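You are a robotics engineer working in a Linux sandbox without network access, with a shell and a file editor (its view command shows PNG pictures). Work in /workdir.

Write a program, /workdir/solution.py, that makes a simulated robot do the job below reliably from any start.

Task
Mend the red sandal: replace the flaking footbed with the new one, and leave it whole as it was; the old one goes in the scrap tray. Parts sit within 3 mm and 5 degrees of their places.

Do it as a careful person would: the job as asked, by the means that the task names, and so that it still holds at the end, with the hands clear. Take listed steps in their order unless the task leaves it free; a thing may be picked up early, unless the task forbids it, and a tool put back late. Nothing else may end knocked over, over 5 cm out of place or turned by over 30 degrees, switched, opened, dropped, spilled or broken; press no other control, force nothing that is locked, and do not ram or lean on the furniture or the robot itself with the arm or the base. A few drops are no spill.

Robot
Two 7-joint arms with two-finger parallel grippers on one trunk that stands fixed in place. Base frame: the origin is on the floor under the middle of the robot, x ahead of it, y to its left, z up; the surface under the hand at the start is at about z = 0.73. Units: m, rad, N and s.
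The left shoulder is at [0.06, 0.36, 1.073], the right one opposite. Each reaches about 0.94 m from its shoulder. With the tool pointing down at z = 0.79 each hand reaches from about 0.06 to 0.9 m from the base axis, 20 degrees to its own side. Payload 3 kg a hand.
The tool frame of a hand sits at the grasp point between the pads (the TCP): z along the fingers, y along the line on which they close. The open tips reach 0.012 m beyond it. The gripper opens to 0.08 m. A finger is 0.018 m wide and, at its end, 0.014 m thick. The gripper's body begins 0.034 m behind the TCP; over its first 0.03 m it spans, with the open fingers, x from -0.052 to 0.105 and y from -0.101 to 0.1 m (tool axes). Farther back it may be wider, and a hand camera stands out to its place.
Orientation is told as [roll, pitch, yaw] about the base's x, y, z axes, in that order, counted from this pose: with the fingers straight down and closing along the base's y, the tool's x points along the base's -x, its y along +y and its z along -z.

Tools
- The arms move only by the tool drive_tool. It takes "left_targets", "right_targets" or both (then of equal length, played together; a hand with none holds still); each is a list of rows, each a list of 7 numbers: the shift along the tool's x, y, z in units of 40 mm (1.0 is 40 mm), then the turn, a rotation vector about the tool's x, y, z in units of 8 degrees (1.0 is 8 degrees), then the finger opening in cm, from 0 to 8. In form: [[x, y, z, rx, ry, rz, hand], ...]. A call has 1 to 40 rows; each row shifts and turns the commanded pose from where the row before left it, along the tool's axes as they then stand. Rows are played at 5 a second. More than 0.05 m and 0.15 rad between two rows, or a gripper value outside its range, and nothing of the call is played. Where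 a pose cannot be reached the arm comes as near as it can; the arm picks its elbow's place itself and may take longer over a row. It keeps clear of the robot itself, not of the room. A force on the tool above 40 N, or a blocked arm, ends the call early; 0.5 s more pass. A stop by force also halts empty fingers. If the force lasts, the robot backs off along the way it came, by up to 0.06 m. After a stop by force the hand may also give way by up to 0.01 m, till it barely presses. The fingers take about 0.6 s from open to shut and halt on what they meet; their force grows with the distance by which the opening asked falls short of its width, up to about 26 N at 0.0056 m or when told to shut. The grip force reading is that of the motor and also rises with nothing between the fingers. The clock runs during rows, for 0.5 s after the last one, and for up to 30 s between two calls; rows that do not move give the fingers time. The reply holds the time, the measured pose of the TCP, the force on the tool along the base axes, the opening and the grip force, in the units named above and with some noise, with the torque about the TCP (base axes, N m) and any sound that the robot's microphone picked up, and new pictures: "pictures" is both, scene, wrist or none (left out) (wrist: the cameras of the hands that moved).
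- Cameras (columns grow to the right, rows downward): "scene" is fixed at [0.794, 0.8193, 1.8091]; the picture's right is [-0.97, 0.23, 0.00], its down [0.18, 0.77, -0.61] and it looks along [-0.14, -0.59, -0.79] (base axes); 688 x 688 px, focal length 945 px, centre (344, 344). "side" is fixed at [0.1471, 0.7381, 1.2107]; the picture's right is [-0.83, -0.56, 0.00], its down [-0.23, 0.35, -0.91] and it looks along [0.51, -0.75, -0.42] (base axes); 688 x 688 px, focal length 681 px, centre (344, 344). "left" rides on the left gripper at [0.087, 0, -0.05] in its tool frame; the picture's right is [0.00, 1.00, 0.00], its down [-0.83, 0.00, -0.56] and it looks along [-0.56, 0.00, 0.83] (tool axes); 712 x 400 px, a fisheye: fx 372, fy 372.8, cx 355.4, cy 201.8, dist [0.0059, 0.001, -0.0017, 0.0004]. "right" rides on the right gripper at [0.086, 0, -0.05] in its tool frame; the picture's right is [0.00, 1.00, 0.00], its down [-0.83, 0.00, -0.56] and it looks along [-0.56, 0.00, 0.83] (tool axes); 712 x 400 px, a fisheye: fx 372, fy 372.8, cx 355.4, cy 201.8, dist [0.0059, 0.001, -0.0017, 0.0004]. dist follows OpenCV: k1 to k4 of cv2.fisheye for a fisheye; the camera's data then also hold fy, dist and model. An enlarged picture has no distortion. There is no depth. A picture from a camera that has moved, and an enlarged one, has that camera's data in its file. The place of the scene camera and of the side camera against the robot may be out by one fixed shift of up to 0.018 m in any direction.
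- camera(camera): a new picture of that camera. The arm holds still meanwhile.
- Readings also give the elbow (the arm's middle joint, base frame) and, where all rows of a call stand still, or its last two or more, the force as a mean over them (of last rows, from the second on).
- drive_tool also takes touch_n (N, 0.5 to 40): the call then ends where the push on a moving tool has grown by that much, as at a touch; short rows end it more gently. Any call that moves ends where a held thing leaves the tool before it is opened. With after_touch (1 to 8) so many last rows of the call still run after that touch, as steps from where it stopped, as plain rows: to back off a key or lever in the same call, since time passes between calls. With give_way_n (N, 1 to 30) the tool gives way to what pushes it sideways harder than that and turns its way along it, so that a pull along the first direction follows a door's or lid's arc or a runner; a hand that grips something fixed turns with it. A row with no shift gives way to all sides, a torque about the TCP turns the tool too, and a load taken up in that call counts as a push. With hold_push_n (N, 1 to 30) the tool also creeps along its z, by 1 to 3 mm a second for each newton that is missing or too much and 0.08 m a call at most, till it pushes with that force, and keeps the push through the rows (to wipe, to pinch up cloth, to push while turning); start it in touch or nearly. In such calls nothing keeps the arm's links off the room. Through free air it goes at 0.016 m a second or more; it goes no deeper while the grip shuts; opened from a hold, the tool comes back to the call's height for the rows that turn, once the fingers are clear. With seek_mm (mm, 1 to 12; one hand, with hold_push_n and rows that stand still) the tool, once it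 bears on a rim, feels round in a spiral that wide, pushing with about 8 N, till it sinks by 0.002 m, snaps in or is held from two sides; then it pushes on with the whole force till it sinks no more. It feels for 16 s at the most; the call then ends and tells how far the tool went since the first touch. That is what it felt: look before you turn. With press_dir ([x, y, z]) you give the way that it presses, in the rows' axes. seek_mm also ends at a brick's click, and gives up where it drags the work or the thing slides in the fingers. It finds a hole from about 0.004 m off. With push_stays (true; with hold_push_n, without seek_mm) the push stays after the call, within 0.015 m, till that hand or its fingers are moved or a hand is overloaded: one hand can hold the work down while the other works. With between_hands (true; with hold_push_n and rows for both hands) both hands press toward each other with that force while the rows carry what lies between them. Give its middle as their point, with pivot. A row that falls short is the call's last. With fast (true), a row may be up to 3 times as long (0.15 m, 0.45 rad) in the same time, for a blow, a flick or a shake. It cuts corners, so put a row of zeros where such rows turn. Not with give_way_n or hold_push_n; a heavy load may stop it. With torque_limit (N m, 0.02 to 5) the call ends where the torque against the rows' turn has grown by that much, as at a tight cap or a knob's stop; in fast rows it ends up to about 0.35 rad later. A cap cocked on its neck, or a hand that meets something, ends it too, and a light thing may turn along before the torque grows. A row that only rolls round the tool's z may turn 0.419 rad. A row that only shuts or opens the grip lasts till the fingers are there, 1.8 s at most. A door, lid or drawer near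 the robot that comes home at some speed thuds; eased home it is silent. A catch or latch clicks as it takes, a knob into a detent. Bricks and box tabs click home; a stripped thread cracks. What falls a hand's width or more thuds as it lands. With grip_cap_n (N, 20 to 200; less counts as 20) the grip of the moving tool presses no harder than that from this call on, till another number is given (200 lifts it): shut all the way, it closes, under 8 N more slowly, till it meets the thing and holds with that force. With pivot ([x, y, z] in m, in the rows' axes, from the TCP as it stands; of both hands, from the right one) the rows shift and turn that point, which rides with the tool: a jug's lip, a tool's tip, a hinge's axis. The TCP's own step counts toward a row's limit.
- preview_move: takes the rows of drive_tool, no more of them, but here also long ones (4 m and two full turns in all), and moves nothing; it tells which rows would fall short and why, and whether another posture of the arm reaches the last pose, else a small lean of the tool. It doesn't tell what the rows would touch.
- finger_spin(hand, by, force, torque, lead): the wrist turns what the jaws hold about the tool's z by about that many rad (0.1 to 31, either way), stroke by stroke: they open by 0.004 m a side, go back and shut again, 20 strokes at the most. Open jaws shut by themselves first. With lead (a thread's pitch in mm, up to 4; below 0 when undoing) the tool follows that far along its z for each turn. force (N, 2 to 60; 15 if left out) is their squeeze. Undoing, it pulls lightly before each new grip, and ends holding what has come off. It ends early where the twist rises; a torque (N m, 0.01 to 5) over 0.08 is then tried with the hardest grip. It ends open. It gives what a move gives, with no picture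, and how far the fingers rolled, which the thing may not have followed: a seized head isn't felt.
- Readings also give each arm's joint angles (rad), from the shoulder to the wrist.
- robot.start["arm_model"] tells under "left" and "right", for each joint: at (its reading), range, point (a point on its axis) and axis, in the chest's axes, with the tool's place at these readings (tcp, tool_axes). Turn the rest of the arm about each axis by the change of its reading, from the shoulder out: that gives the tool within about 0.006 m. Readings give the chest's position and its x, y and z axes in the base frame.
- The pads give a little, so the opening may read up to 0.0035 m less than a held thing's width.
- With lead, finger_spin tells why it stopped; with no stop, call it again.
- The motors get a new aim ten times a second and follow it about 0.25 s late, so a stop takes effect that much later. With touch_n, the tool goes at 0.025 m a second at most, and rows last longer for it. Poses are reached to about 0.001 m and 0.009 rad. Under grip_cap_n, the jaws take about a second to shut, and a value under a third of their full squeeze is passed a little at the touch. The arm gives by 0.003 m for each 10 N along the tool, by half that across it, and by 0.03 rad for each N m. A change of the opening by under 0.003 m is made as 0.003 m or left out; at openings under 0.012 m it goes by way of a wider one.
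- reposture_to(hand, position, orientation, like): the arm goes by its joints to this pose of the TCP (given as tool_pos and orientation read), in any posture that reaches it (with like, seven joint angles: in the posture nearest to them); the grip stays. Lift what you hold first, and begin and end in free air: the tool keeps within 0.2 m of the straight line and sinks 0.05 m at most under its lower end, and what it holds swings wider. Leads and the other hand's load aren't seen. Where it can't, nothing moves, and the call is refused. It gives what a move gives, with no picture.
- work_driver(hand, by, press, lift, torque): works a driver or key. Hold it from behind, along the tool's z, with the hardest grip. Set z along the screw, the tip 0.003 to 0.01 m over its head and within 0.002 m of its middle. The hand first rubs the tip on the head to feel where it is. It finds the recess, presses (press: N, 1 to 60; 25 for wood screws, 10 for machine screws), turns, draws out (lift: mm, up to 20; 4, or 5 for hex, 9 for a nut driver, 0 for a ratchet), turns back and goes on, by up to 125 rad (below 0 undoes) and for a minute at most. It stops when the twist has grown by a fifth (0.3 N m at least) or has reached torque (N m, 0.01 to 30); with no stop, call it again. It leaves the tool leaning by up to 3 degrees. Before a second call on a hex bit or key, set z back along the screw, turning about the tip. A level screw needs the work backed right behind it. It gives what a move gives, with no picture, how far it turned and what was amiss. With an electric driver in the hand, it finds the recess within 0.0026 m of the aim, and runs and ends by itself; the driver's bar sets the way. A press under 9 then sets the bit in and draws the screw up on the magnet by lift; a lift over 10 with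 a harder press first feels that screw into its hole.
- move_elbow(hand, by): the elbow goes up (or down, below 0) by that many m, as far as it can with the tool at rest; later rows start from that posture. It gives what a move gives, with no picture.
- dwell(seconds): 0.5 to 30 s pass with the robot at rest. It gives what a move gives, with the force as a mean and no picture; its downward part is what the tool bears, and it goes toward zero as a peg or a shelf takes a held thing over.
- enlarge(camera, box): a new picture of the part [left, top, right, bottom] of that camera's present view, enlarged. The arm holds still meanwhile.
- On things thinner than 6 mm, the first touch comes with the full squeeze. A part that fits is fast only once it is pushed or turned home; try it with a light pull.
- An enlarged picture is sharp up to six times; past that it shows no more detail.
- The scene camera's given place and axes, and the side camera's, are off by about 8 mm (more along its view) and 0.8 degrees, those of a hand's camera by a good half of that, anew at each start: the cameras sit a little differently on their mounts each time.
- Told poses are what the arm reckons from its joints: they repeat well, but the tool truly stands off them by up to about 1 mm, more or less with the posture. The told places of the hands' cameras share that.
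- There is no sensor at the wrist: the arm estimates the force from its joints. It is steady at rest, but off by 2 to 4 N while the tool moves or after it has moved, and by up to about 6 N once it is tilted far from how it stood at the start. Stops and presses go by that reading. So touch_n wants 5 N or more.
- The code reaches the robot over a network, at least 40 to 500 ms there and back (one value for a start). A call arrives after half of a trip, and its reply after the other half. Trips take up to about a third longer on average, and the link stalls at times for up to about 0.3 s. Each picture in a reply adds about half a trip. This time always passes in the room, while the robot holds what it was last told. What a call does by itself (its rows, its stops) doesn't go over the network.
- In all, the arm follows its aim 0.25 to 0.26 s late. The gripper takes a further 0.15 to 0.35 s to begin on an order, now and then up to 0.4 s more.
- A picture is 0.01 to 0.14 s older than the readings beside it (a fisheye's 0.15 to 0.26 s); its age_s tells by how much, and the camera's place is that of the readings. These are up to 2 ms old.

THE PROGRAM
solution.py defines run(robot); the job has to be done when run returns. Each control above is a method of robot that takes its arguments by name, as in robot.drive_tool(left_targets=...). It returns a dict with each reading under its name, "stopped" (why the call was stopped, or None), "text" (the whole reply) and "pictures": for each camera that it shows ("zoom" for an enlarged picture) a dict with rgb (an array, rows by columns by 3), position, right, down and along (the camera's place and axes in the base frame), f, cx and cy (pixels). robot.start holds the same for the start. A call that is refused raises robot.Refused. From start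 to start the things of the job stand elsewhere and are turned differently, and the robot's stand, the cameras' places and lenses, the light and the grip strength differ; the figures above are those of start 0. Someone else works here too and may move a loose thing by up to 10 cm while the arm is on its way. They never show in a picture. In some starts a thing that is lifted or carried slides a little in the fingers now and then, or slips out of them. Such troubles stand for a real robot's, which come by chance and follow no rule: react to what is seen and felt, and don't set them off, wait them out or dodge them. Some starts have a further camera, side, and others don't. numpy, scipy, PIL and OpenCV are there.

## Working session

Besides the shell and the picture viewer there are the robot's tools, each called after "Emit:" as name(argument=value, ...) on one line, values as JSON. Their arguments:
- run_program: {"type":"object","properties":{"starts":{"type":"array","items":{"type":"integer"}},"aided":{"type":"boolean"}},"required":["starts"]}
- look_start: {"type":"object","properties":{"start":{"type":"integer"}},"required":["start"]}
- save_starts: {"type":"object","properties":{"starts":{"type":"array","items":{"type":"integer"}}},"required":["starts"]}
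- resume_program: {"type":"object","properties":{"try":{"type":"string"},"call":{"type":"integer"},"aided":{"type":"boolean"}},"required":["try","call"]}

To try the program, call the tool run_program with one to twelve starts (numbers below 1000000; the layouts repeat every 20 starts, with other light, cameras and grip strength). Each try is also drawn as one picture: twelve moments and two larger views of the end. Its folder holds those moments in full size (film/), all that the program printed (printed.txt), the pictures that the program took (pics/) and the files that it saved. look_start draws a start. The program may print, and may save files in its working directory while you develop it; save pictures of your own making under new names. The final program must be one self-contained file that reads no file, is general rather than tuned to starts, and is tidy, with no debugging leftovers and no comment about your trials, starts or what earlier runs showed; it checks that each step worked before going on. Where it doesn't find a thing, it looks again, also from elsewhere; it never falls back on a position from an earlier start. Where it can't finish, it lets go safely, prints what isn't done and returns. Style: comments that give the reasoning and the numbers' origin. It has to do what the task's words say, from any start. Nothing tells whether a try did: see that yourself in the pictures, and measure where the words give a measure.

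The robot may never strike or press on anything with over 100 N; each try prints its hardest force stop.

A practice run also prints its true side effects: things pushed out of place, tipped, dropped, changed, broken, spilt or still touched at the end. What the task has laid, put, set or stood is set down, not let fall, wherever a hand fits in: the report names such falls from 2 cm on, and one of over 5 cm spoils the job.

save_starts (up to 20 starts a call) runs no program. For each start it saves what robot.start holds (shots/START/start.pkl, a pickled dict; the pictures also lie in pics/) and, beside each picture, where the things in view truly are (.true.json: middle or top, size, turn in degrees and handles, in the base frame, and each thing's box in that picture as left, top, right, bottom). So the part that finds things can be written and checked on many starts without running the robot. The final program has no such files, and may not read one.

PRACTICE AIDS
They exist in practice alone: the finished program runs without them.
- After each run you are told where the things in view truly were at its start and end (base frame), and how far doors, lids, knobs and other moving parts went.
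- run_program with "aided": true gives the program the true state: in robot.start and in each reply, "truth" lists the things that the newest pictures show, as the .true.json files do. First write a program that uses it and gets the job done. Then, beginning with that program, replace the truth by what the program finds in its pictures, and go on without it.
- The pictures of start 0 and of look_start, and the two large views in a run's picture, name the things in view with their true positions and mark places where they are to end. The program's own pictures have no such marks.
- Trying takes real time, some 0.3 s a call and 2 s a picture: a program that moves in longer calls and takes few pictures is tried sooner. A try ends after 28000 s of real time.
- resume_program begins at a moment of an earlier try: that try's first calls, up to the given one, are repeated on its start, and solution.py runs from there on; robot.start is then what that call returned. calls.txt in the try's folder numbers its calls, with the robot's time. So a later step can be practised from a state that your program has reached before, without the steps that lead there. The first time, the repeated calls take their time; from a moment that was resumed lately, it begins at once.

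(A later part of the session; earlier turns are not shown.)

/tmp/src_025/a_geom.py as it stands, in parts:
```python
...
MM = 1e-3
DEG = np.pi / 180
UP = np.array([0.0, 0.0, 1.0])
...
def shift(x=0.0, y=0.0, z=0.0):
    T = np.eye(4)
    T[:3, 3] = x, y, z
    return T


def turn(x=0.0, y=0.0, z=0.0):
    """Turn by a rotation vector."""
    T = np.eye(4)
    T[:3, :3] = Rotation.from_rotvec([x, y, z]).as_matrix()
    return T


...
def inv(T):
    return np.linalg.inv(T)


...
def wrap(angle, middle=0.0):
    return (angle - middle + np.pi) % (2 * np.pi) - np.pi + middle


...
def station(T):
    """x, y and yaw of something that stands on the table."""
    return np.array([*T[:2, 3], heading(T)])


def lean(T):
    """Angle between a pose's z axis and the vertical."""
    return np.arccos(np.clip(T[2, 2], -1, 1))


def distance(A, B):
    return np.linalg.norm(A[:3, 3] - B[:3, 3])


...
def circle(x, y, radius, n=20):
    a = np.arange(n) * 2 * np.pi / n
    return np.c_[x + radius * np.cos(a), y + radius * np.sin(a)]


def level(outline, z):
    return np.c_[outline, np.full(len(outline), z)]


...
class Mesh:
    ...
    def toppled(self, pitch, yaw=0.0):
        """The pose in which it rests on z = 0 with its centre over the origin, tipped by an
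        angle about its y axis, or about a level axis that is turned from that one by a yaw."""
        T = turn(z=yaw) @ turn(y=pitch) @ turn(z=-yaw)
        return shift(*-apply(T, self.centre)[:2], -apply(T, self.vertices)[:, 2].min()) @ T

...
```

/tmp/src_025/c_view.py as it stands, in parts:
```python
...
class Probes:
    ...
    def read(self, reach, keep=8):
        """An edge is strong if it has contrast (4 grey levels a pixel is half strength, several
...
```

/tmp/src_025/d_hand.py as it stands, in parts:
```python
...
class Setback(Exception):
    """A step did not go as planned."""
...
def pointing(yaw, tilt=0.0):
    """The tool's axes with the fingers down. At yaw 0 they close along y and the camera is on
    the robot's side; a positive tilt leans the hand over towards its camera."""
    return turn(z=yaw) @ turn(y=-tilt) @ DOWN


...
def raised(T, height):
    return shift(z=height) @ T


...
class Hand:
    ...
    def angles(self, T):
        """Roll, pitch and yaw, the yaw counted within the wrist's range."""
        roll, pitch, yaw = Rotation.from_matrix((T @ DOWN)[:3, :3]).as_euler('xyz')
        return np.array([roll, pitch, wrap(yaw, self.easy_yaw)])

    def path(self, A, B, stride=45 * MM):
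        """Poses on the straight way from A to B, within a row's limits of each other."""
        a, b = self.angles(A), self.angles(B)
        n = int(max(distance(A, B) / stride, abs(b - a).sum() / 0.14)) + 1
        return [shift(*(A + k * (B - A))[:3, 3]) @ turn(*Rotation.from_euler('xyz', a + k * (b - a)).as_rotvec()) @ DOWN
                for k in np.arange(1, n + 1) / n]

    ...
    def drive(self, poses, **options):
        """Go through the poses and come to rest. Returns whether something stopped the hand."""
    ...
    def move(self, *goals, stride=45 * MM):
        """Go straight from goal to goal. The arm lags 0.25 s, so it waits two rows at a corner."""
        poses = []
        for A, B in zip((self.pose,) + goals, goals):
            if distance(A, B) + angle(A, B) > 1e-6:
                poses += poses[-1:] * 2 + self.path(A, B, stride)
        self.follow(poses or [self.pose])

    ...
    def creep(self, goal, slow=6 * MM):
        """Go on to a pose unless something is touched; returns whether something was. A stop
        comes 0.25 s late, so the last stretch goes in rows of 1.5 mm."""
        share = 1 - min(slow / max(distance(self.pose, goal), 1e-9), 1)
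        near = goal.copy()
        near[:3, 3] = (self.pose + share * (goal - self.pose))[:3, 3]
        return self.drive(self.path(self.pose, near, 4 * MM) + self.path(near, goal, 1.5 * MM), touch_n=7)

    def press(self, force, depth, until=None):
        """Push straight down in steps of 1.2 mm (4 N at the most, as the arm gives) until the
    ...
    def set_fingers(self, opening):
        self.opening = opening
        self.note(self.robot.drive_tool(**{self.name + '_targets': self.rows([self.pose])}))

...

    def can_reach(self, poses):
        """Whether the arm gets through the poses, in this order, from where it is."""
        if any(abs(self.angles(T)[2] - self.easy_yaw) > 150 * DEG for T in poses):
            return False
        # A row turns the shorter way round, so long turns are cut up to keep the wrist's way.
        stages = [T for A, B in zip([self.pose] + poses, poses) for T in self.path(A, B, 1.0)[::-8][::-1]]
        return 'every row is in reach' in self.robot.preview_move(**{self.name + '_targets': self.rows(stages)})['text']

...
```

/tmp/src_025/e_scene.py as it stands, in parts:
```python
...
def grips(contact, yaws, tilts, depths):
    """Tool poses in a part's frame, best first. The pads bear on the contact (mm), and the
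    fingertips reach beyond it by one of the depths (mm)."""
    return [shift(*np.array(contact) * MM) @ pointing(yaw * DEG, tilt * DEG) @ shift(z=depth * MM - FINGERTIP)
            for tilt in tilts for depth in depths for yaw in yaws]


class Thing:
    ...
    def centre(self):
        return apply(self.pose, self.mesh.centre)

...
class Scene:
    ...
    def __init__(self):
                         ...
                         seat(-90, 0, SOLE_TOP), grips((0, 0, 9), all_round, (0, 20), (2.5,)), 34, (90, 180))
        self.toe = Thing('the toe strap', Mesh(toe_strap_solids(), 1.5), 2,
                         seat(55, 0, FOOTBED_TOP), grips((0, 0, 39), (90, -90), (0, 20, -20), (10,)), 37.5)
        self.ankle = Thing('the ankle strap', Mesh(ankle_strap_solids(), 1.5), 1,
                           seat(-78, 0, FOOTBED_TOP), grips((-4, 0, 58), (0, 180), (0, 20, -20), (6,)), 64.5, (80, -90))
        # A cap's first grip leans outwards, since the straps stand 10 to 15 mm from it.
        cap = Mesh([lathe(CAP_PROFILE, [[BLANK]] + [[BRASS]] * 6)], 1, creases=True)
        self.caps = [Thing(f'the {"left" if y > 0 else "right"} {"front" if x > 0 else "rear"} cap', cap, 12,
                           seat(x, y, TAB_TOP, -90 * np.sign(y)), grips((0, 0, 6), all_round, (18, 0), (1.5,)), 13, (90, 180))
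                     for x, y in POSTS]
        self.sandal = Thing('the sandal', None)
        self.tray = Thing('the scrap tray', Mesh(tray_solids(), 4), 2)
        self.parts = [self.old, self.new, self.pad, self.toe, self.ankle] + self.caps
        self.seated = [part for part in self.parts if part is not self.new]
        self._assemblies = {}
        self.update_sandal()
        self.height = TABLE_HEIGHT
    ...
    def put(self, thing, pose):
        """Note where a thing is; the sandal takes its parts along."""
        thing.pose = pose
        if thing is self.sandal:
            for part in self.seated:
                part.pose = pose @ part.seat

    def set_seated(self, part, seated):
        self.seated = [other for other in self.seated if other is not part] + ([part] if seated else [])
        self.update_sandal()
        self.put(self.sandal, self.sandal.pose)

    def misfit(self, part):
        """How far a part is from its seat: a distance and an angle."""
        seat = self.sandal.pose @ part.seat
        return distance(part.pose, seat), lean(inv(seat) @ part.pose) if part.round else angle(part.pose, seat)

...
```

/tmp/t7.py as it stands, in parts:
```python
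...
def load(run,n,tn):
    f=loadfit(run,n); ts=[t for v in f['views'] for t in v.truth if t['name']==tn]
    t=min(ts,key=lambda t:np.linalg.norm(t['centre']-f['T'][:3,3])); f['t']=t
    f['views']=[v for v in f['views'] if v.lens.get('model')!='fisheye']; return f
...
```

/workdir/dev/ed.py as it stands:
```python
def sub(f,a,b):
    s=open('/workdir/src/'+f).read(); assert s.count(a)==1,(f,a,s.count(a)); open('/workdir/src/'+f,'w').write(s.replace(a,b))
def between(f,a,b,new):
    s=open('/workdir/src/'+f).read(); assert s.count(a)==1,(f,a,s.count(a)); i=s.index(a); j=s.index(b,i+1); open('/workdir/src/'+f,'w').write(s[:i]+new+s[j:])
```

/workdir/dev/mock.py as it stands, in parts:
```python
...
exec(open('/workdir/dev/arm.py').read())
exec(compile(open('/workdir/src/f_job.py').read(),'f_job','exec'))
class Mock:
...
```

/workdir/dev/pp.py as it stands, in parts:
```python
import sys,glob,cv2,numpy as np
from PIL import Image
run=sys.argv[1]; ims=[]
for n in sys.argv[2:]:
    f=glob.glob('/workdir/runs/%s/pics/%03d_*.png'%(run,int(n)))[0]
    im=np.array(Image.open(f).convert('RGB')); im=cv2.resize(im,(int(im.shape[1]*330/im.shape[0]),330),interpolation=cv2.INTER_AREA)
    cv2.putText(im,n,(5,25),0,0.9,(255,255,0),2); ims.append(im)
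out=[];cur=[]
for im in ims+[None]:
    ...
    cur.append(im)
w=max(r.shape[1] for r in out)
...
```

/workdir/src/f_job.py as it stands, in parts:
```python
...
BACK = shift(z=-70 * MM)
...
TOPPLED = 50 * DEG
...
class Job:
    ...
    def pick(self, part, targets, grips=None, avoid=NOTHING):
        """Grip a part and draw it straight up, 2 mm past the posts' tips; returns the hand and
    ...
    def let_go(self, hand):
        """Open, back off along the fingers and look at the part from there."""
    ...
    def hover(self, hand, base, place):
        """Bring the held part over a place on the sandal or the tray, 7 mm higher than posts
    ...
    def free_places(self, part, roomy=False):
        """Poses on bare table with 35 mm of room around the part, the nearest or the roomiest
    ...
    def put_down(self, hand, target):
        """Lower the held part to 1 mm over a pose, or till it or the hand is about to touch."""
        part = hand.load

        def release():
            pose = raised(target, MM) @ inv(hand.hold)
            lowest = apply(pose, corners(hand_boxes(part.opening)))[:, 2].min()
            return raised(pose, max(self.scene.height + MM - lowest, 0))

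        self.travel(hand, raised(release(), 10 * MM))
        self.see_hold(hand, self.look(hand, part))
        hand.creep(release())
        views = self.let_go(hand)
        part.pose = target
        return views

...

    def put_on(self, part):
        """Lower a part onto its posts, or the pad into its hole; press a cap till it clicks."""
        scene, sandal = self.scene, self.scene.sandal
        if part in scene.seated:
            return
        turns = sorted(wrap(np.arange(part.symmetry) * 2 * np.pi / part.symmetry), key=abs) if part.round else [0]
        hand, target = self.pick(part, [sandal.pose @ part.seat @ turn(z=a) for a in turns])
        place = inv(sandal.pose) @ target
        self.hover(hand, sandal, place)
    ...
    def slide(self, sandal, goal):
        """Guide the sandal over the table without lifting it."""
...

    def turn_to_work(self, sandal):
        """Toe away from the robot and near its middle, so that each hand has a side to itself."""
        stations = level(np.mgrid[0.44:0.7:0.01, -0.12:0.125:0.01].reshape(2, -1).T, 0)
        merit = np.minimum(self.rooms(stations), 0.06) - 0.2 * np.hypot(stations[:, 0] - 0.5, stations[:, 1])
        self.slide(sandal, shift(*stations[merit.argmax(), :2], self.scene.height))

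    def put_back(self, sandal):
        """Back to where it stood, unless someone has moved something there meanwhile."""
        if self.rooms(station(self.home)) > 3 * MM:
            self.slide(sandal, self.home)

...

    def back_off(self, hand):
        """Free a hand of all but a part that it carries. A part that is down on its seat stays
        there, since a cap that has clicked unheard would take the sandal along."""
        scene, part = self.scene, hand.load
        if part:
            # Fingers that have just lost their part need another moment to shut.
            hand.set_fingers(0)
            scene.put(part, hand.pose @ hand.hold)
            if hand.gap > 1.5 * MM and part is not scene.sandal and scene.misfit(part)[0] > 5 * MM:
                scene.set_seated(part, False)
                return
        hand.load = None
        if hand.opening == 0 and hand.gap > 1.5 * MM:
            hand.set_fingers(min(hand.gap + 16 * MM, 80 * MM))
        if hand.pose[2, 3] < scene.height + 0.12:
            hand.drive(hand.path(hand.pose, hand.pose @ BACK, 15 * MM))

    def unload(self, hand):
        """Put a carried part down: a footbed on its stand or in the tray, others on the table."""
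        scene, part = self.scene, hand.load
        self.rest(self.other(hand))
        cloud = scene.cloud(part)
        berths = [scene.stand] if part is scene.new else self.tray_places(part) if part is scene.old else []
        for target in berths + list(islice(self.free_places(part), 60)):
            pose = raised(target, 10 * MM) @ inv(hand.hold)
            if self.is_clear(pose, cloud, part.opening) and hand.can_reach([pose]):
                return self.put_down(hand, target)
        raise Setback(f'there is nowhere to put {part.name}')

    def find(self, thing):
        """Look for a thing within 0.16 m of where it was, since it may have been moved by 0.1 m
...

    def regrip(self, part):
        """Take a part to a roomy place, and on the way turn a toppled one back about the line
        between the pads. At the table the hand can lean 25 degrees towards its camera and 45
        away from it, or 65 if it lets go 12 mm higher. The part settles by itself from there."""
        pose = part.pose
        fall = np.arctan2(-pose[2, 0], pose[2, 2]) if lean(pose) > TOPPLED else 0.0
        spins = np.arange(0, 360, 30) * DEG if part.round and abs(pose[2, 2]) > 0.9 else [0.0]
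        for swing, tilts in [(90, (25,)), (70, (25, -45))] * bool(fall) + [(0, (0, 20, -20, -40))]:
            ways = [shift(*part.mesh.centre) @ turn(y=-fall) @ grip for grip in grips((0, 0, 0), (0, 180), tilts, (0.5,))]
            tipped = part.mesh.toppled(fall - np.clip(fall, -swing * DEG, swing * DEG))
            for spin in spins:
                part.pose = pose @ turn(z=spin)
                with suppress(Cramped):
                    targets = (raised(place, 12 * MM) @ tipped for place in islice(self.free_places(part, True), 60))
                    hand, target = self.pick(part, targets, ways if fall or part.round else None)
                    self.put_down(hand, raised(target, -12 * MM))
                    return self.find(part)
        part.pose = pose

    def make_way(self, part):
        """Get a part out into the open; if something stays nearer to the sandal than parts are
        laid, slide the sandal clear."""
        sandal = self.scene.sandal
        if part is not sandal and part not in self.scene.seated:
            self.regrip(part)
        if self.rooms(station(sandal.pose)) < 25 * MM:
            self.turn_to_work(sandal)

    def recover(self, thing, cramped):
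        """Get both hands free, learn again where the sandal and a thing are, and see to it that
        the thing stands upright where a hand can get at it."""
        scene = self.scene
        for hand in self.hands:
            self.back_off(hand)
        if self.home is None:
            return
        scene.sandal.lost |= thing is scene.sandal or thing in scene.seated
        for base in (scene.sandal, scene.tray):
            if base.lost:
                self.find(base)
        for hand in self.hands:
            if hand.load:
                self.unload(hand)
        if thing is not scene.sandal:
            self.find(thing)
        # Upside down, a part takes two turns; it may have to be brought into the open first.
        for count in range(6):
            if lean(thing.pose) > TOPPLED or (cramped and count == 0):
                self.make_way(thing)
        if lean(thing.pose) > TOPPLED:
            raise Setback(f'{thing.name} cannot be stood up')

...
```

```bash
cd /workdir; grep -v 'fit.*detect\|reposture\|settle\|clearance\|ELBOW\|explained\| find .\|gaps' runs/025_start10/spy.txt | awk '/FAULT/{c++} c>=1' | head -12 | cut -c1-190; echo;  grep -v 'fit.*detect\|reposture\|settle\|clearance\|ELBOW\|explained\| find .\|gaps\|DETECT' runs/025_start3/spy.txt | awk '/FAULT/{c++} c>=1' | grep -v "see_hold" | cut -c1-170 | head -70; ls runs/025_start3/pics | grep png | sed 's/.png//; s/_left/L/; s/_right/R/; s/_zoom/z/' | tr '\n' ' ' | cut -c300-900
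```

```text
[191 319s] FAULT ('set_aside', 'ankle', 'drop', 0.1, 1) [0.41  0.022 0.774]
[193 322s]   shut left gap 0.0 gf 15.4
[194 322s]    now [([0.363, 0.081, 0.768], 50.0, 94)]
[194 322s]   !! set_aside induced slip
[194 322s] recover ['the ankle strap'] real 467
[195 323s]   shut left gap 0.0 gf 15.4
[205 335s]   DETECT the ankle strap sup 0.16 [ 0.545 -0.005  0.76 ] err [195.6 -57.7  -2.9] yaw 64/50 tilt 80/94
[205 335s]   DETECT the ankle strap sup 0.19 [0.548 0.005 0.746] err [172.3 -70.6   6.6] yaw 155/50 tilt 25/94
[217 382s]   DETECT the ankle strap sup 0.14 [0.375 0.073 0.764] err [ 26.6 -35.6   1.6] yaw -62/50 tilt 80/94
[229 428s]   DETECT the ankle strap sup 0.18 [ 0.571 -0.004  0.763] err [178.6 -74.8   0.9] yaw 161/50 tilt 80/94
[229 428s]   !! recover the ankle strap is not to be found
[229 428s] recover ['the ankle strap'] real 912

[212 392s] FAULT ('set_aside', 'pad', 'drop', 0.4, 1) [ 0.417 -0.051  0.782]
[214 395s]   shut right gap 0.0 gf 30.7
[215 395s]    now [([0.422, -0.055, 0.746], -16.0, 52)]
[215 395s]   !! set_aside induced slip
[215 395s] recover ['the heel pad'] real 523
[216 397s]   shut right gap 0.0 gf 30.8
[241 446s]   FOUND the heel pad [ 0.423 -0.055  0.739] err [-1.6 -1.2  0.1] yaw -4/-16 tilt 18/52
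[241 446s] set_aside ['the heel pad'] real 629
[241 446s]   !! set_aside no grip on the heel pad serves
[241 446s] recover ['the heel pad'] real 630
[268 519s]   FOUND the heel pad [ 0.42  -0.056  0.738] err [-2.1 -1.4 -0. ] yaw -30/-16 tilt 0/52
[268 519s] make_way ['the heel pad'] real 750
[268 519s] regrip ['the heel pad'] real 750
[269 519s]   regrip by right [-0. -0. 60.] -> [ 0. -0. 60.] [ 0.415 -0.285  0.742]
[272 536s]   fit 233 track heel pad sup 0.35 moved [ 0.4 -0.1  0.3] [ 0.1 -0.   0. ] err [-1.7 -1.5  0.2] yaw 60/-16 tilt 0/52
[274 542s]   creep right  at [ 0.421 -0.056  0.758] [-0.  0. 60.] off [ 0.3  0.3 -0.1] F 1.4
[275 544s]   shut right gap 32.4 gf 40.4
[280 551s]     ["stopped in row 3 (right hand): the force on the tool changed by as much as was asked; the commanded pose now lies on the row's line, as far along as the 
[280 554s]   creep right stopped at [ 0.416 -0.285  0.757] [-0.  0. 60.] off [ 1.  -0.1  6.8] F 1.3
[310 602s]   FOUND the heel pad [ 0.425 -0.281  0.73 ] err [-1.2  0.2  0.6] yaw 60/-7 tilt 0/0
[310 602s] set_aside ['the heel pad'] real 853
[314 621s]   fit 324 track heel pad sup 0.66 moved [0.  0.1 0. ] [ 0. -0.  0.] err [-1.2  0.3  0.6] yaw 60/-7 tilt 0/0
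[316 628s]   creep right  at [ 0.425 -0.281  0.748] [-0. -0. 30.] off [ 0.4 -0.3 -0.2] F 1.3
[317 630s]   shut right gap 32.9 gf 39.8
[322 637s]   creep right  at [ 0.43  -0.286  0.749] [ 1. -0. 30.] off [ 0.3 -0.2 -0.3] F 1.3
[326 640s]   fit 327 track heel pad sup 0.66 moved [ 0.  -0.3  0.1] [ 0. -0.  0.] err [-1.  -0.3  0.7] yaw 60/-6 tilt 0/0
[326 640s] scrap ['the old footbed'] real 880
[329 645s]   fit 328 track red sandal sole sup 0.61 moved [ 0.8 -0.8  0.4] [0.  0.1 0.3] err [-0.3 -0.3  0.2] yaw -1/-1 tilt 0/0
[331 651s]   creep right  at [ 0.478 -0.002  0.755] [ 0. -0. -1.] off [-0.2 -0.5  0.3] F 0.3
[332 653s]   shut right gap 60.2 gf 39.9
[335 660s]   fit 331 track scrap tray sup 0.46 moved [-0.1  0.6  0. ] [ 0.   0.  -0.3] err [-0.7 -0.1  0.1] yaw 11/-79 tilt 0/0
[342 670s]   creep right  at [ 0.643 -0.258  0.75 ] [-1. -1. 11.] off [ 0.3 -0.6  0.1] F 1.1
[345 673s]   fit 334 track flaking footbed sup 0.49 moved [ 0.  -0.4  0.1] [ 0.   0.1 -0.1] err [-0.7 -0.5  0.7] yaw 11/11 tilt 0/0
[345 673s]   fit 335 track scrap tray sup 0.53 moved [ 0.4 -0.3  0. ] [0. 0. 0.] err [-0.4 -0.4  0.1] yaw 11/-79 tilt 0/0
[345 673s] put_on ['the new footbed'] real 906
[351 683s]   fit 336 track new footbed sup 0.71 moved [ 1.  -0.4 -0.4] [-0.2  0.   0.1] err [ 0.2 -0.   0.7] yaw 0/0 tilt 0/0
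[353 689s]   creep left  at [0.65  0.336 0.752] [0. 0. 0.] off [-0.3 -0.2  0.4] F 1.1
[354 691s]   shut left gap 60.2 gf 39.9
[357 697s]   fit 339 track red sandal sole sup 0.51 moved [ 0.8  1.  -0.2] [ 0.1 -0.  -0.1] err [ 0.4  0.8 -0. ] yaw -1/-1 tilt 0/0
[362 707s]   creep left  at [ 0.479 -0.     0.755] [ 1. -0. -1.] off [0.  0.5 0.3] F 0.4
[365 711s]   fit 342 track red sandal sole sup 0.60 moved [-0.4  0.7  0.2] [0.  0.1 0.1] err [0.1 1.5 0.2] yaw -1/-1 tilt 0/0
[365 711s]   fit 343 put_on new footbed sup 0.63 moved [-0.   0.1  0.1] [0.1 0.  0.1] err [0.  0.5 0.8] yaw -1/-1 tilt 0/0
[365 711s] put_on ['the heel pad'] real 934
[371 719s]   fit 344 track heel pad sup 0.65 moved [-0.  -0.2 -0.1] [0. 0. 0.] err [-1.  -0.5  0.6] yaw 60/-6 tilt 0/0
[373 726s]   creep right  at [ 0.43  -0.286  0.748] [-0.  0. 60.] off [-0.1 -0.3 -0.2] F 1.0
[374 727s]   shut right gap 33.1 gf 40.0
[376 733s] FAULT ('put_on', 'pad', 'drop', 0.85, 1) [ 0.413 -0.039  0.771]
[378 736s]   shut right gap 0.0 gf 30.7
[379 736s]    now [([0.406, -0.045, 0.748], -29.0, 90)]
[379 736s]   !! put_on induced slip
[379 736s] recover ['the heel pad'] real 952
[380 738s]   shut right gap 0.0 gf 30.4
[408 786s]   FOUND the heel pad [ 0.409 -0.039  0.748] err [-0.4 -0.4 -0. ] yaw -120/-29 tilt 90/90
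[408 786s] make_way ['the heel pad'] real 1038
[408 786s] regrip ['the heel pad'] real 1038
[408 786s] slide ['the sandal'] real 1038
[412 809s]   fit 425 track red sandal sole sup 0.61 moved [-0.3 -1.6 -0.3] [-0.  0. -0.] err [-0.3 -0.1 -0.2] yaw -1/-1 tilt 0/0
[414 815s]   creep right  at [ 0.478 -0.001  0.754] [ 0.  0. -1.] off [-0.3  0.2  0.1] F -0.5
[415 817s]   shut right gap 60.2 gf 40.5
[416 817s]    ## moved red sandal sole [0.501, 0.002, 0.747] [0.559, 0.016, 0.747]
[416 817s]     ['stopped in row 8 (right hand): the force on the tool passed its limit at 40 N (the readings are from after the stop); the commanded pose is now the measu
[416 820s]   !! slide the right hand was stopped (stopped in row 8 (right hand): the force on the tool passed its limit at 40 N (the readings are from after the stop); th
[416 820s]   !! make_way the right hand was stopped (stopped in row 8 (right hand): the force on the tool passed its limit at 40 N (the readings are from after the stop);
[416 820s]   !! recover the right hand was stopped (stopped in row 8 (right hand): the force on the tool passed its limit at 40 N (the readings are from after the stop); 
[416 820s] recover ['the heel pad'] real 1058
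[417 821s]   shut right gap 60.2 gf 40.1
[457 920s]   FOUND the heel pad [ 0.409 -0.039  0.748] err [-0.4 -0.3 -0. ] yaw -120/-29 tilt 90/90
[457 920s] make_way ['the heel pad'] real 1211
[457 920s] regrip ['the heel pad'] real 1211
[458 920s]   regrip by right [ 0.  0. 60.] -> [ 0. -0. 60.] [ 0.419 -0.278  0.76 ]
283R 284z 287R 288z 292R 293z 297R 298z 302R 303z 307R 308z 312R 313z 319R 320z 324R 325z 329R 330z 333R 334z 337R 338z 341R 342z 346R 347z 352R 353z 356R 357z 364R 365z 369R 370z 373R 379R 386R 390R 396L 403L 405L 411L 416R 417z 426R 432R 433z 437R 438z 442R 443z 447R 448z 451R 452z 455R 456z 460R 471R 472z 475R 476z 479R 480z 482L 484L 487L 489R 491R 493R 499R 500z 503R 504z 507R 508z 511R 512z 518R 519z 524R 525z 528R 529z 533R 534z 537R 538z 541R 542z 545R 546z 551R 552z 557R 558z 569R 570z 574R 575z 578R 579z 582R 583z 589R 591z 595R 596z 599R 600z 603R 604z 607R 608z 616R 617z 621R 622z 6
```

```bash
cd /workdir; python3 dev/pp.py 025_start3 460 471 482 484 487 489; cp /tmp/m.png /tmp/m1.png; ls runs/025_start10/pics | grep png | sed 's/.png//; s/_left/L/; s/_right/R/; s/_zoom/z/' | tr '\n' ' ' | cut -c150-330;
```

```text
139R 166R 167z 171R 172z 178R 200R 201z 205R 206z 215L 225L 230L 233L 237L 240L 242L 244L 246R 248R 250R 256L 259L 263L 267L 270L 273L 276L 278L 280L 282R 284R 286R 291L 294L 297L 3
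```

View /tmp/m1.png

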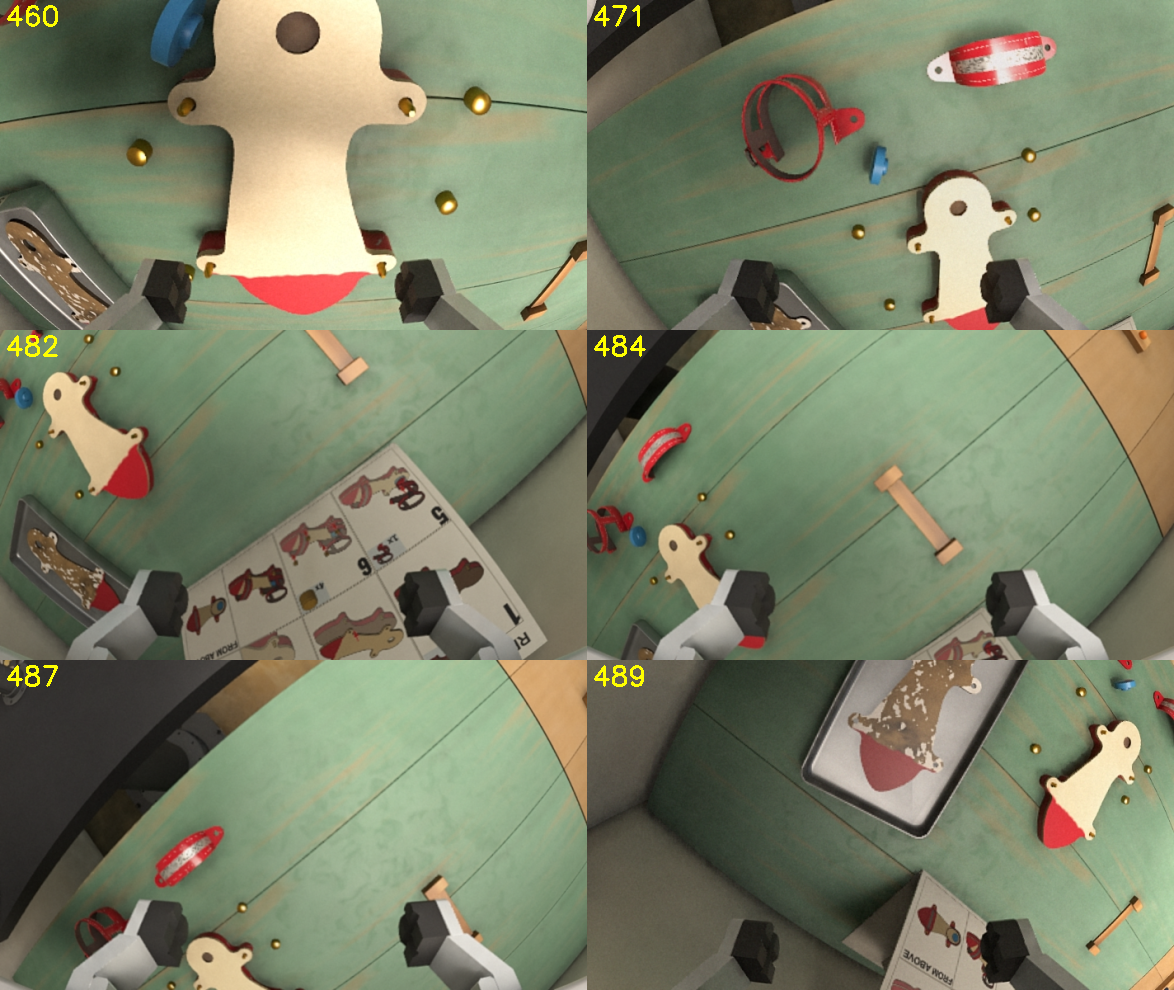

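```bash
cd /workdir; grep -n "def fit_tightest" -A16 src/c_view.py; cat > /tmp/a.py <<'E'
import glob,re,numpy as np
def arr(s): return np.array(s.split(),float)
rows=[]
for f in sorted(glob.glob('runs/02[0-5]_start*/spy.txt')+glob.glob('runs/01[89]_start*/spy.txt')):
    L=open(f).read().split('\n'); cur=None
    for i,l in enumerate(L):
        m=re.search(r"\] (put_on|set_aside|recover|slide|scrap) \['(.*?)'",l)
        if m: cur=m.groups()
        if cur and cur[0]=='put_on' and 'cap' in cur[1] and 'track red sandal' in l and 'see_hold brass' in L[i-1] and 'see_hold brass' in L[i-2]:
            g=lambda l:(float(re.search(r'sup (\S+)',l).group(1)),arr(re.search(r'moved \[(.*?)\]',l).group(1)),arr(re.search(r'err \[(.*?)\]',l).group(1)))
            a,b,s=g(L[i-2]),g(L[i-1]),g(l); side=1 if 'left' in cur[1] else -1
            rows.append([side,a[0],b[0],a[1][0],b[1][0],*( (a[2]-s[2])*[1,side,1]),*((b[2]-s[2])*[1,side,1]),a[2][1]*side,s[2][1]*side])
R=np.array(rows); np.set_printoptions(precision=2,suppress=True,linewidth=200)
print(len(R)); 
for sd in (1,-1):
    r=R[R[:,0]==sd]; print(r.mean(0)); print(r.std(0)); print(r.min(0)); print(r.max(0))
print(np.corrcoef(R[:,3],R[:,6])[0,1], np.polyfit(R[:,3],R[:,6],1))
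E
python3 /tmp/a.py
```

```text
244:def fit_tightest(mesh, pose, views, spreads, frame=None, others=()):
245-    """Fit with ever wider spreads. More freedom always gains a little support, up to a tenth,
246-    so a wider fit is believed only if the tighter one has less than 85 % of its support."""
247-    best = pose, 0.0
248-    for spread in spreads:
249-        wider = fit(mesh, pose, views, spread, frame, others)
250-        best = wider if best[1] < 0.85 * wider[1] else best
251-    return best
252-
253-
254-def explained(mesh, pose, views, others):
255-    """The length of edge that a round mesh near a pose accounts for, less the tenth that chance
256-    gives. Views disagree by up to a millimetre, more than an edge is wide, so each is fitted alone."""
257-    total = 0.0
258-    for view in views:
259-        found, support = fit(mesh, pose, [view], [2 * MM] * 3 + [0] * 3, others=others)
260-        total += (support - 0.1) * Probes(view, mesh, inv(view.pose) @ found, triangles_in(view, others)).weight.sum()
124
[ 1.    0.58  0.6  -0.61 -0.87 -0.05 -0.97 -0.19 -0.06 -1.52 -0.51 -0.91  0.06]
[0.   0.03 0.03 0.37 0.42 0.48 0.58 0.45 0.48 0.66 0.5  0.57 0.59]
[ 1.    0.53  0.53 -1.8  -2.7  -1.3  -2.6  -0.9  -1.3  -2.7  -1.5  -2.1  -1.2 ]
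[1.   0.63 0.66 0.4  0.4  0.8  0.6  0.9  0.8  0.9  0.5  0.4  1.2 ]
[-1.    0.57  0.58 -0.56 -0.17  0.17 -0.65 -0.15  0.18 -0.19  0.04 -0.79 -0.14]
[0.   0.03 0.03 0.38 0.56 0.61 0.74 0.46 0.61 0.99 0.46 0.85 0.66]
[-1.    0.36  0.41 -1.6  -3.   -1.5  -2.   -1.1  -1.5  -5.6  -1.3  -2.6  -1.4 ]
[-1.    0.62  0.62  0.8   0.9   1.7   2.2   1.    1.7   1.3   1.3   1.7   2.4 ]
0.3783417209262481 [ 0.69 -0.41]
```

```bash
cd /workdir; python3 - <<'E'
exec(open('dev/ed.py').read())
f='f_job.py'
between(f,'''    def put_on(self, part):''','''        views = self.let_go(hand)
        scene.set_seated(part, True)''','''    def thread(self, hand, goal):
        """Lower the held part over its posts. One that stops 3 mm short has caught on a tip; then
        it feels around, by the 1.3 mm that a tip is tapered, unless the fingers have lost it."""
        hand.creep(goal)
        for offset in circle(0, 0, 1.3 * MM, 4):
            if (hand.pose - goal)[2, 3] > 3 * MM and hand.gap > hand.load.width / 2:
                aim = shift(*offset) @ goal
                hand.move(raised(aim, (hand.pose - goal)[2, 3] + 4 * MM), stride=2 * MM)
                hand.creep(aim)
        if distance(hand.pose, goal) > 4 * MM:
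            raise Setback(f'{hand.load.name} does not go down on its seat')

    def put_on(self, part):
        """Lower a part onto its posts, or the pad into its hole. A cap is pressed the last
        2.5 mm, till it clicks; that takes 6 to 10 N."""
        scene, sandal = self.scene, self.scene.sandal
        if part in scene.seated:
            return
        turns = sorted(wrap(np.arange(part.symmetry) * 2 * np.pi / part.symmetry), key=abs) if part.round else [0]
        hand, target = self.pick(part, [sandal.pose @ part.seat @ turn(z=a) for a in turns])
        place = inv(sandal.pose) @ target
        self.hover(hand, sandal, place)
        hand.sounds = ''
        self.thread(hand, raised(sandal.pose @ place @ inv(hand.hold), 2.5 * MM * (part in scene.caps)))
        if part in scene.caps:
            force = hand.press(20, 12 * MM, until='snap')
            # The arm has given by 0.3 mm for each newton, and would jump when the fingers open.
            hand.move(raised(hand.pose, max(force, 0) * 0.3 * MM))
            if 'snap' not in hand.sounds:
                raise Setback(f'{part.name} did not click')
''')
between(f,'''    def turn_to_work(''','''    def put_back(''','''    def turn_to_work(self, sandal, shunned=None):
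        """Toe away from the robot and near its middle, so that each hand has a side to itself. With
        its middle 0.24 m from a shunned part, the straps leave room for a hand there at any yaw."""
        stations = np.vstack([station(sandal.pose), level(np.mgrid[0.44:0.7:0.01, -0.12:0.125:0.01].reshape(2, -1).T, 0)])
        rooms = self.rooms(stations)
        merit = np.minimum(rooms, 0.06) - 0.2 * np.hypot(stations[:, 0] - 0.5, stations[:, 1])
        if shunned:
            merit += 0.5 * (rooms > 20 * MM) * np.linalg.norm(stations[:, :2] - shunned.centre[:2], axis=1).clip(0, 0.24)
        merit[0] += 0.02 if abs(stations[0, 2]) < 10 * DEG else -1
        if merit.argmax():
            self.slide(sandal, shift(*stations[merit.argmax(), :2], self.scene.height))

''')
between(f,'''    def back_off(''','''    def unload(''','''    def back_off(self, hand):
        """Free a hand of all but a part that it carries. A part that is down on its seat stays
        there, since a cap that has clicked unheard would take the sandal along."""
        scene, part = self.scene, hand.load
        if part:
            # Fingers that have just lost their part need another moment to shut.
            hand.set_fingers(0)
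            scene.put(part, hand.pose @ hand.hold)
            if hand.gap > 1.5 * MM and part is not scene.sandal and scene.misfit(part)[0] > 5 * MM:
                scene.set_seated(part, False)
                return hand.ease_wrist()
        hand.load = None
        if hand.opening == 0 and hand.gap > 1.5 * MM:
            hand.set_fingers(min(hand.gap + 16 * MM, 80 * MM))
        if hand.pose[2, 3] < scene.height + 0.12:
            hand.drive(hand.path(hand.pose, hand.pose @ BACK, 15 * MM))
        hand.ease_wrist()

''')
between(f,'''    def regrip(''','''    def recover(''','''    def regrip(self, part):
        """Take a part to a roomy place, and on the way turn a toppled one back about the line between
        the pads; returns whether a hand could. At the table the hand can lean 25 degrees towards its
        camera and 45 away from it, and a part on its side rights itself from there. One that is
        upside down would roll back, so the hand leans 62 degrees and lets go up to 19 mm higher."""
        pose = part.pose
        fall = np.arctan2(-pose[2, 0], pose[2, 2]) if lean(pose) > TOPPLED else 0.0
        spins = np.arange(0, 360, 30) * DEG if part.round and abs(pose[2, 2]) > 0.9 else [0.0]
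        righting = (87, (25,), 19 * MM) if abs(fall) > 150 * DEG else (70, (25, -45), 12 * MM)
        for swing, tilts, lift in [righting] * bool(fall) + [(0, (0, 20, -20, -40), 0)]:
            ways = [shift(*part.mesh.centre) @ turn(y=-fall) @ grip for grip in grips((0, 0, 0), (0, 180), tilts, (0.5,))]
            tipped = part.mesh.toppled(fall - np.clip(fall, -swing * DEG, swing * DEG))
            for spin in spins:
                part.pose = pose @ turn(z=spin)
                with suppress(Cramped):
                    targets = (raised(place, lift) @ tipped for place in islice(self.free_places(part, True), 60))
                    hand, target = self.pick(part, targets, ways if fall or part.round else None)
                    self.put_down(hand, raised(target, -lift))
                    self.find(part)
                    return True
        part.pose = pose
        return False

    def make_way(self, part):
        """Get a part out into the open, sliding the sandal off first if no hand fits beside it.
        Then the sandal goes to the best place there now is. A bare sole offers no grip and stays."""
        sandal = self.scene.sandal
        if part is not sandal and part not in self.scene.seated and not self.regrip(part):
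            self.turn_to_work(sandal, part)
            self.regrip(part)
        with suppress(Cramped):
            self.turn_to_work(sandal)

''')
sub('d_hand.py','''    def can_reach(self, poses):''','''    def ease_wrist(self):
        """A wrist at a stop bars most ways, but not the one up and back towards its middle."""
        if (abs(self.joints - self.arm.limits)[:, 4:] < 0.05).any():
            yaw = self.angles(self.pose)[2]
            axes = pointing(yaw + np.clip(self.easy_yaw - yaw, -30 * DEG, 30 * DEG))
            self.drive(self.path(self.pose, shift(*self.pose[:3, 3] + 0.12 * UP) @ axes))

    def can_reach(self, poses):''')
sub('e_scene.py',"13, (90, 180))","13, (90, 130, 180))")
E
cat dev/mkfault.py; cat dev/fault.py | head -60; cat src/a_geom.py | sed -n 1,60p
```

```text
import pickle,sys
# plan: {start: [(verb, part, kind, arg, nth)]}
plan=eval(open(sys.argv[1]).read()); out={}
for s,fs in plan.items():
    st=pickle.load(open(f'/workdir/shots/{s}/start.pkl','rb')); out[tuple(round(v,3) for v in list(st['left_tool_pos'])+list(st['right_tool_pos']))]=fs
open('/workdir/dev/fault.py','w').write('\n_PLAN = %r\n'%out+'''
_ins = Job.insist
def _in(self, action, thing):
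    if 'plan' not in _S:
        st = self.left.robot.start; k = np.r_[st['left_tool_pos'], st['right_tool_pos']]
        _S['plan'] = list(_PLAN[min(_PLAN, key=lambda q: abs(k - q).max())]); _log('PLAN', _S['plan'])
    _S['step'] = (action.__name__, thing.name); _S['trav'] = 0
    for f in list(_S['plan']):
        if f[0] == action.__name__ and f[1] in thing.name and f[2] == 'move':
            sc = self.scene; t = [t for t in sc.parts + [sc.sandal, sc.tray] if f[3] in t.name][0]; dx, dy, a = f[4]
            sc.put(t, shift(dx, dy) @ t.pose @ turn(z=a * DEG)); _S['plan'].remove(f); _log('FAULT', f)
    return _ins(self, action, thing)
Job.insist = _in
_fol = Hand.follow
def _f(self, poses):
    if self.load and _sys._getframe(2).f_code.co_name == 'travel':
        _S['trav'] += 1
        for f in _S['plan']:
            if f[0] == _S['step'][0] and f[1] in _S['step'][1] and f[2] == 'drop' and _S['trav'] >= f[4]:
                _S['plan'].remove(f); goal = self.pose[:2, 3] + f[3] * (poses[-1] - self.pose)[:2, 3]
                k = int(np.argmin([np.linalg.norm(T[:2, 3] - goal) - 0.1 * T[2, 3] for T in poses]))
                T = poses[k].copy(); T[:2, 3] = goal
                _fol(self, poses[:k] + self.path(poses[k - 1] if k else self.pose, T)); _log('FAULT', f, np.round((self.pose @ self.hold)[:3, 3], 3))
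                self.set_fingers(self.load.opening); self.set_fingers(0); self.look()
                _log('   now', [(t['centre'], t['yaw'], t['tilt']) for t in _S['truth'] if t['name'] == _name(self.load.mesh)])
                raise Setback('induced slip')
    _fol(self, poses)
Hand.follow = _f
''')

_PLAN = {(0.523, 0.328, 1.045, 0.544, -0.178, 0.982): [('set_aside', 'left rear', 'drop', 0.6, 1), ('put_on', 'right front', 'drop', 0.5, 1)], (0.526, 0.1, 0.989, 0.507, -0.382, 0.986): [('set_aside', 'ankle', 'drop', 0.7, 1), ('put_on', 'toe', 'drop', 0.4, 1)], (0.47, 0.316, 1.012, 0.611, -0.214, 0.979): [('set_aside', 'toe', 'drop', 0.4, 1), ('put_on', 'ankle', 'drop', 0.6, 1)], (0.521, 0.311, 1.061, 0.552, -0.138, 0.972): [('set_aside', 'pad', 'drop', 0.4, 1), ('put_on', 'pad', 'drop', 0.85, 1)], (0.629, 0.109, 1.026, 0.48, -0.29, 1.009): [('scrap', 'old', 'drop', 0.1, 1), ('put_on', 'new', 'drop', 0.7, 1)], (0.558, 0.19, 1.067, 0.535, -0.265, 1.061): [('scrap', 'old', 'drop', 0.6, 1), ('put_on', 'new', 'drop', 0.8, 2)], (0.646, 0.261, 1.029, 0.613, -0.238, 1.016): [('set_aside', 'left front', 'move', 'sandal', (0.04, -0.05, 8)), ('scrap', 'old', 'move', 'tray', (-0.06, 0.05, 10)), ('put_on', 'right rear', 'move', 'right rear', (0.03, -0.06, 0))], (0.48, 0.068, 1.011, 0.474, -0.306, 1.093): [('put_on', 'new', 'move', 'new', (0.05, 0.06, 10)), ('put_on', 'pad', 'move', 'pad', (-0.02, 0.02, 0)), ('put_on', 'toe', 'move', 'sandal', (0.02, 0.02, 5))], (0.462, 0.273, 0.999, 0.408, -0.042, 1.078): [('set_aside', 'left front', 'drop', 0.0, 1), ('set_aside', 'right rear', 'drop', 0.2, 1), ('put_on', 'left rear', 'drop', 1.0, 1)], (0.664, 0.203, 1.033, 0.582, -0.245, 1.065): [('put_on', 'right rear', 'drop', 0.8, 1), ('put_on', 'left front', 'drop', 0.1, 1), ('put_on', 'left rear',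 'drop', 0.9, 1)], (0.555, 0.244, 1.051, 0.512, -0.199, 1.047): [('set_aside', 'ankle', 'drop', 0.1, 1), ('put_on', 'toe', 'drop', 0.9, 1)], (0.652, 0.218, 1.064, 0.588, -0.365, 1.037): [('scrap', 'old', 'drop', 0.35, 1), ('put_on', 'new', 'drop', 0.15, 1)]}

_ins = Job.insist
def _in(self, action, thing):
    if 'plan' not in _S:
        st = self.left.robot.start; k = np.r_[st['left_tool_pos'], st['right_tool_pos']]
        _S['plan'] = list(_PLAN[min(_PLAN, key=lambda q: abs(k - q).max())]); _log('PLAN', _S['plan'])
    _S['step'] = (action.__name__, thing.name); _S['trav'] = 0
    for f in list(_S['plan']):
        if f[0] == action.__name__ and f[1] in thing.name and f[2] == 'move':
            sc = self.scene; t = [t for t in sc.parts + [sc.sandal, sc.tray] if f[3] in t.name][0]; dx, dy, a = f[4]
            sc.put(t, shift(dx, dy) @ t.pose @ turn(z=a * DEG)); _S['plan'].remove(f); _log('FAULT', f)
    return _ins(self, action, thing)
Job.insist = _in
_fol = Hand.follow
def _f(self, poses):
    if self.load and _sys._getframe(2).f_code.co_name == 'travel':
        _S['trav'] += 1
        for f in _S['plan']:
            if f[0] == _S['step'][0] and f[1] in _S['step'][1] and f[2] == 'drop' and _S['trav'] >= f[4]:
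                _S['plan'].remove(f); goal = self.pose[:2, 3] + f[3] * (poses[-1] - self.pose)[:2, 3]
                k = int(np.argmin([np.linalg.norm(T[:2, 3] - goal) - 0.1 * T[2, 3] for T in poses]))
                T = poses[k].copy(); T[:2, 3] = goal
                _fol(self, poses[:k] + self.path(poses[k - 1] if k else self.pose, T)); _log('FAULT', f, np.round((self.pose @ self.hold)[:3, 3], 3))
                self.set_fingers(self.load.opening); self.set_fingers(0); self.look()
                _log('   now', [(t['centre'], t['yaw'], t['tilt']) for t in _S['truth'] if t['name'] == _name(self.load.mesh)])
                raise Setback('induced slip')
    _fol(self, poses)
Hand.follow = _f
from contextlib import suppress
from itertools import islice

import cv2
import numpy as np
from scipy.ndimage import gaussian_filter1d
from scipy.spatial import Delaunay, cKDTree
from scipy.spatial.transform import Rotation

MM = 1e-3
DEG = np.pi / 180
UP = np.array([0.0, 0.0, 1.0])
TABLE_HEIGHT = 0.73


# ---------------------------------------------------------------------------------------------
# Poses: 4 x 4 matrices, metres
# ---------------------------------------------------------------------------------------------

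def shift(x=0.0, y=0.0, z=0.0):
    T = np.eye(4)
    T[:3, 3] = x, y, z
    return T


def turn(x=0.0, y=0.0, z=0.0):
    """Turn by a rotation vector."""
    T = np.eye(4)
    T[:3, :3] = Rotation.from_rotvec([x, y, z]).as_matrix()
    return T


def step(d):
    """Three shifts and a rotation vector as a pose."""
    return shift(*d[:3]) @ turn(*d[3:6])


def inv(T):
    return np.linalg.inv(T)


def apply(T, points):
    return np.asarray(points) @ T[:3, :3].T + T[:3, 3]


def unit(v):
    return v / np.maximum(np.linalg.norm(v, axis=-1, keepdims=True), 1e-12)


def wrap(angle, middle=0.0):
    return (angle - middle + np.pi) % (2 * np.pi) - np.pi + middle


def heading(T):
    """The yaw, taken from the y axis, which stays level when a part topples."""
    return np.arctan2(-T[0, 1], T[1, 1])


def station(T):
    """x, y and yaw of something that stands on the table."""
```

```bash
cd /workdir; python3 - <<'E'
exec(open('dev/ed.py').read())
sub('f_job.py',"[(0, (0, 20, -20, -40), 0)]","[(0, (0, 20, -20, -40), 12 * MM)]")
E
cat > /tmp/plan2 <<'E'
{0:[('set_aside','left rear','drop',0.3,1),('set_aside','right front','drop',0.3,1),('put_on','right rear','drop',0.7,1)],
2:[('set_aside','left front','drop',0.25,1),('set_aside','pad','drop',0.3,1),('put_on','left rear','drop',0.8,1)],
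3:[('set_aside','right rear','drop',0.2,1),('set_aside','pad','drop',0.4,1),('put_on','pad','drop',0.85,1)],
5:[('scrap','old','drop',0.6,1),('put_on','new','drop',0.8,2),('put_on','right front','drop',0.8,1)],
7:[('put_on','new','move','new',(0.05,0.06,10)),('put_on','pad','move','pad',(-0.02,0.02,0)),('put_on','toe','move','sandal',(0.02,0.02,5)),('put_on','left front','drop',0.75,1)],
8:[('set_aside','left front','drop',0.0,1),('set_aside','right rear','drop',0.2,1),('put_on','left rear','drop',1.0,1)],
9:[('put_on','right rear','drop',0.8,1),('put_on','left front','drop',0.1,1),('put_on','left rear','drop',0.9,1)],
11:[('scrap','old','drop',0.35,1),('put_on','new','drop',0.15,1),('put_on','pad','drop',0.7,1)],
12:[('set_aside','right front','drop',0.15,1),('set_aside','toe','drop',0.3,1),('put_on','ankle','drop',0.5,1)],
14:[('set_aside','left rear','drop',0.2,1),('set_aside','pad','drop',0.2,1),('put_on','right rear','drop',0.9,1)]}
E
python3 dev/mkfault.py /tmp/plan2; time python3 dev/mock.py 0 2>&1 | tail -3; python3 dev/mock.py 5 60,140,300 2>&1 | tail -30 | grep -v "     put" | cut -c1-200;  dev/build.sh spy fault
```

```text
Done.
0 240 drives 23s tray y -0.20 [(np.float64(-0.364), [0.57, -0.34, 1.01]), (np.float64(-0.363), [0.57, -0.34, 1.01]), (np.float64(-0.363), [0.57, -0.34, 1.01])] 24 reposts 0 [(np.float64(4.2), np.float64(0.3), np.float64(0.0), 'take_hold', 'turn_to_work'), (np.float64(4.6), np.float64(0.29), np.float64(0.0), 'take_hold', 'put_on'), (np.float64(5.4), np.float64(0.29), np.float64(0.0), 'take_hold', 'put_on')]
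   fault at 60 move let_go
Setback: the left hand was stopped (fault).
   fault at 140 pick set_aside
Setback: the fingers missed the heel pad.
Done.
5 277 drives 23s tray y -0.32 [(np.float64(-0.369), [0.57, -0.34, 1.01]), (np.float64(-0.362), [0.57, -0.34, 1.01]), (np.float64(-0.36), [0.57, -0.34, 1.01])] 37 reposts 0 [(np.float64(3.9), np.float6
real	0m23.294s
user	0m26.218s
sys	0m0.755s
```

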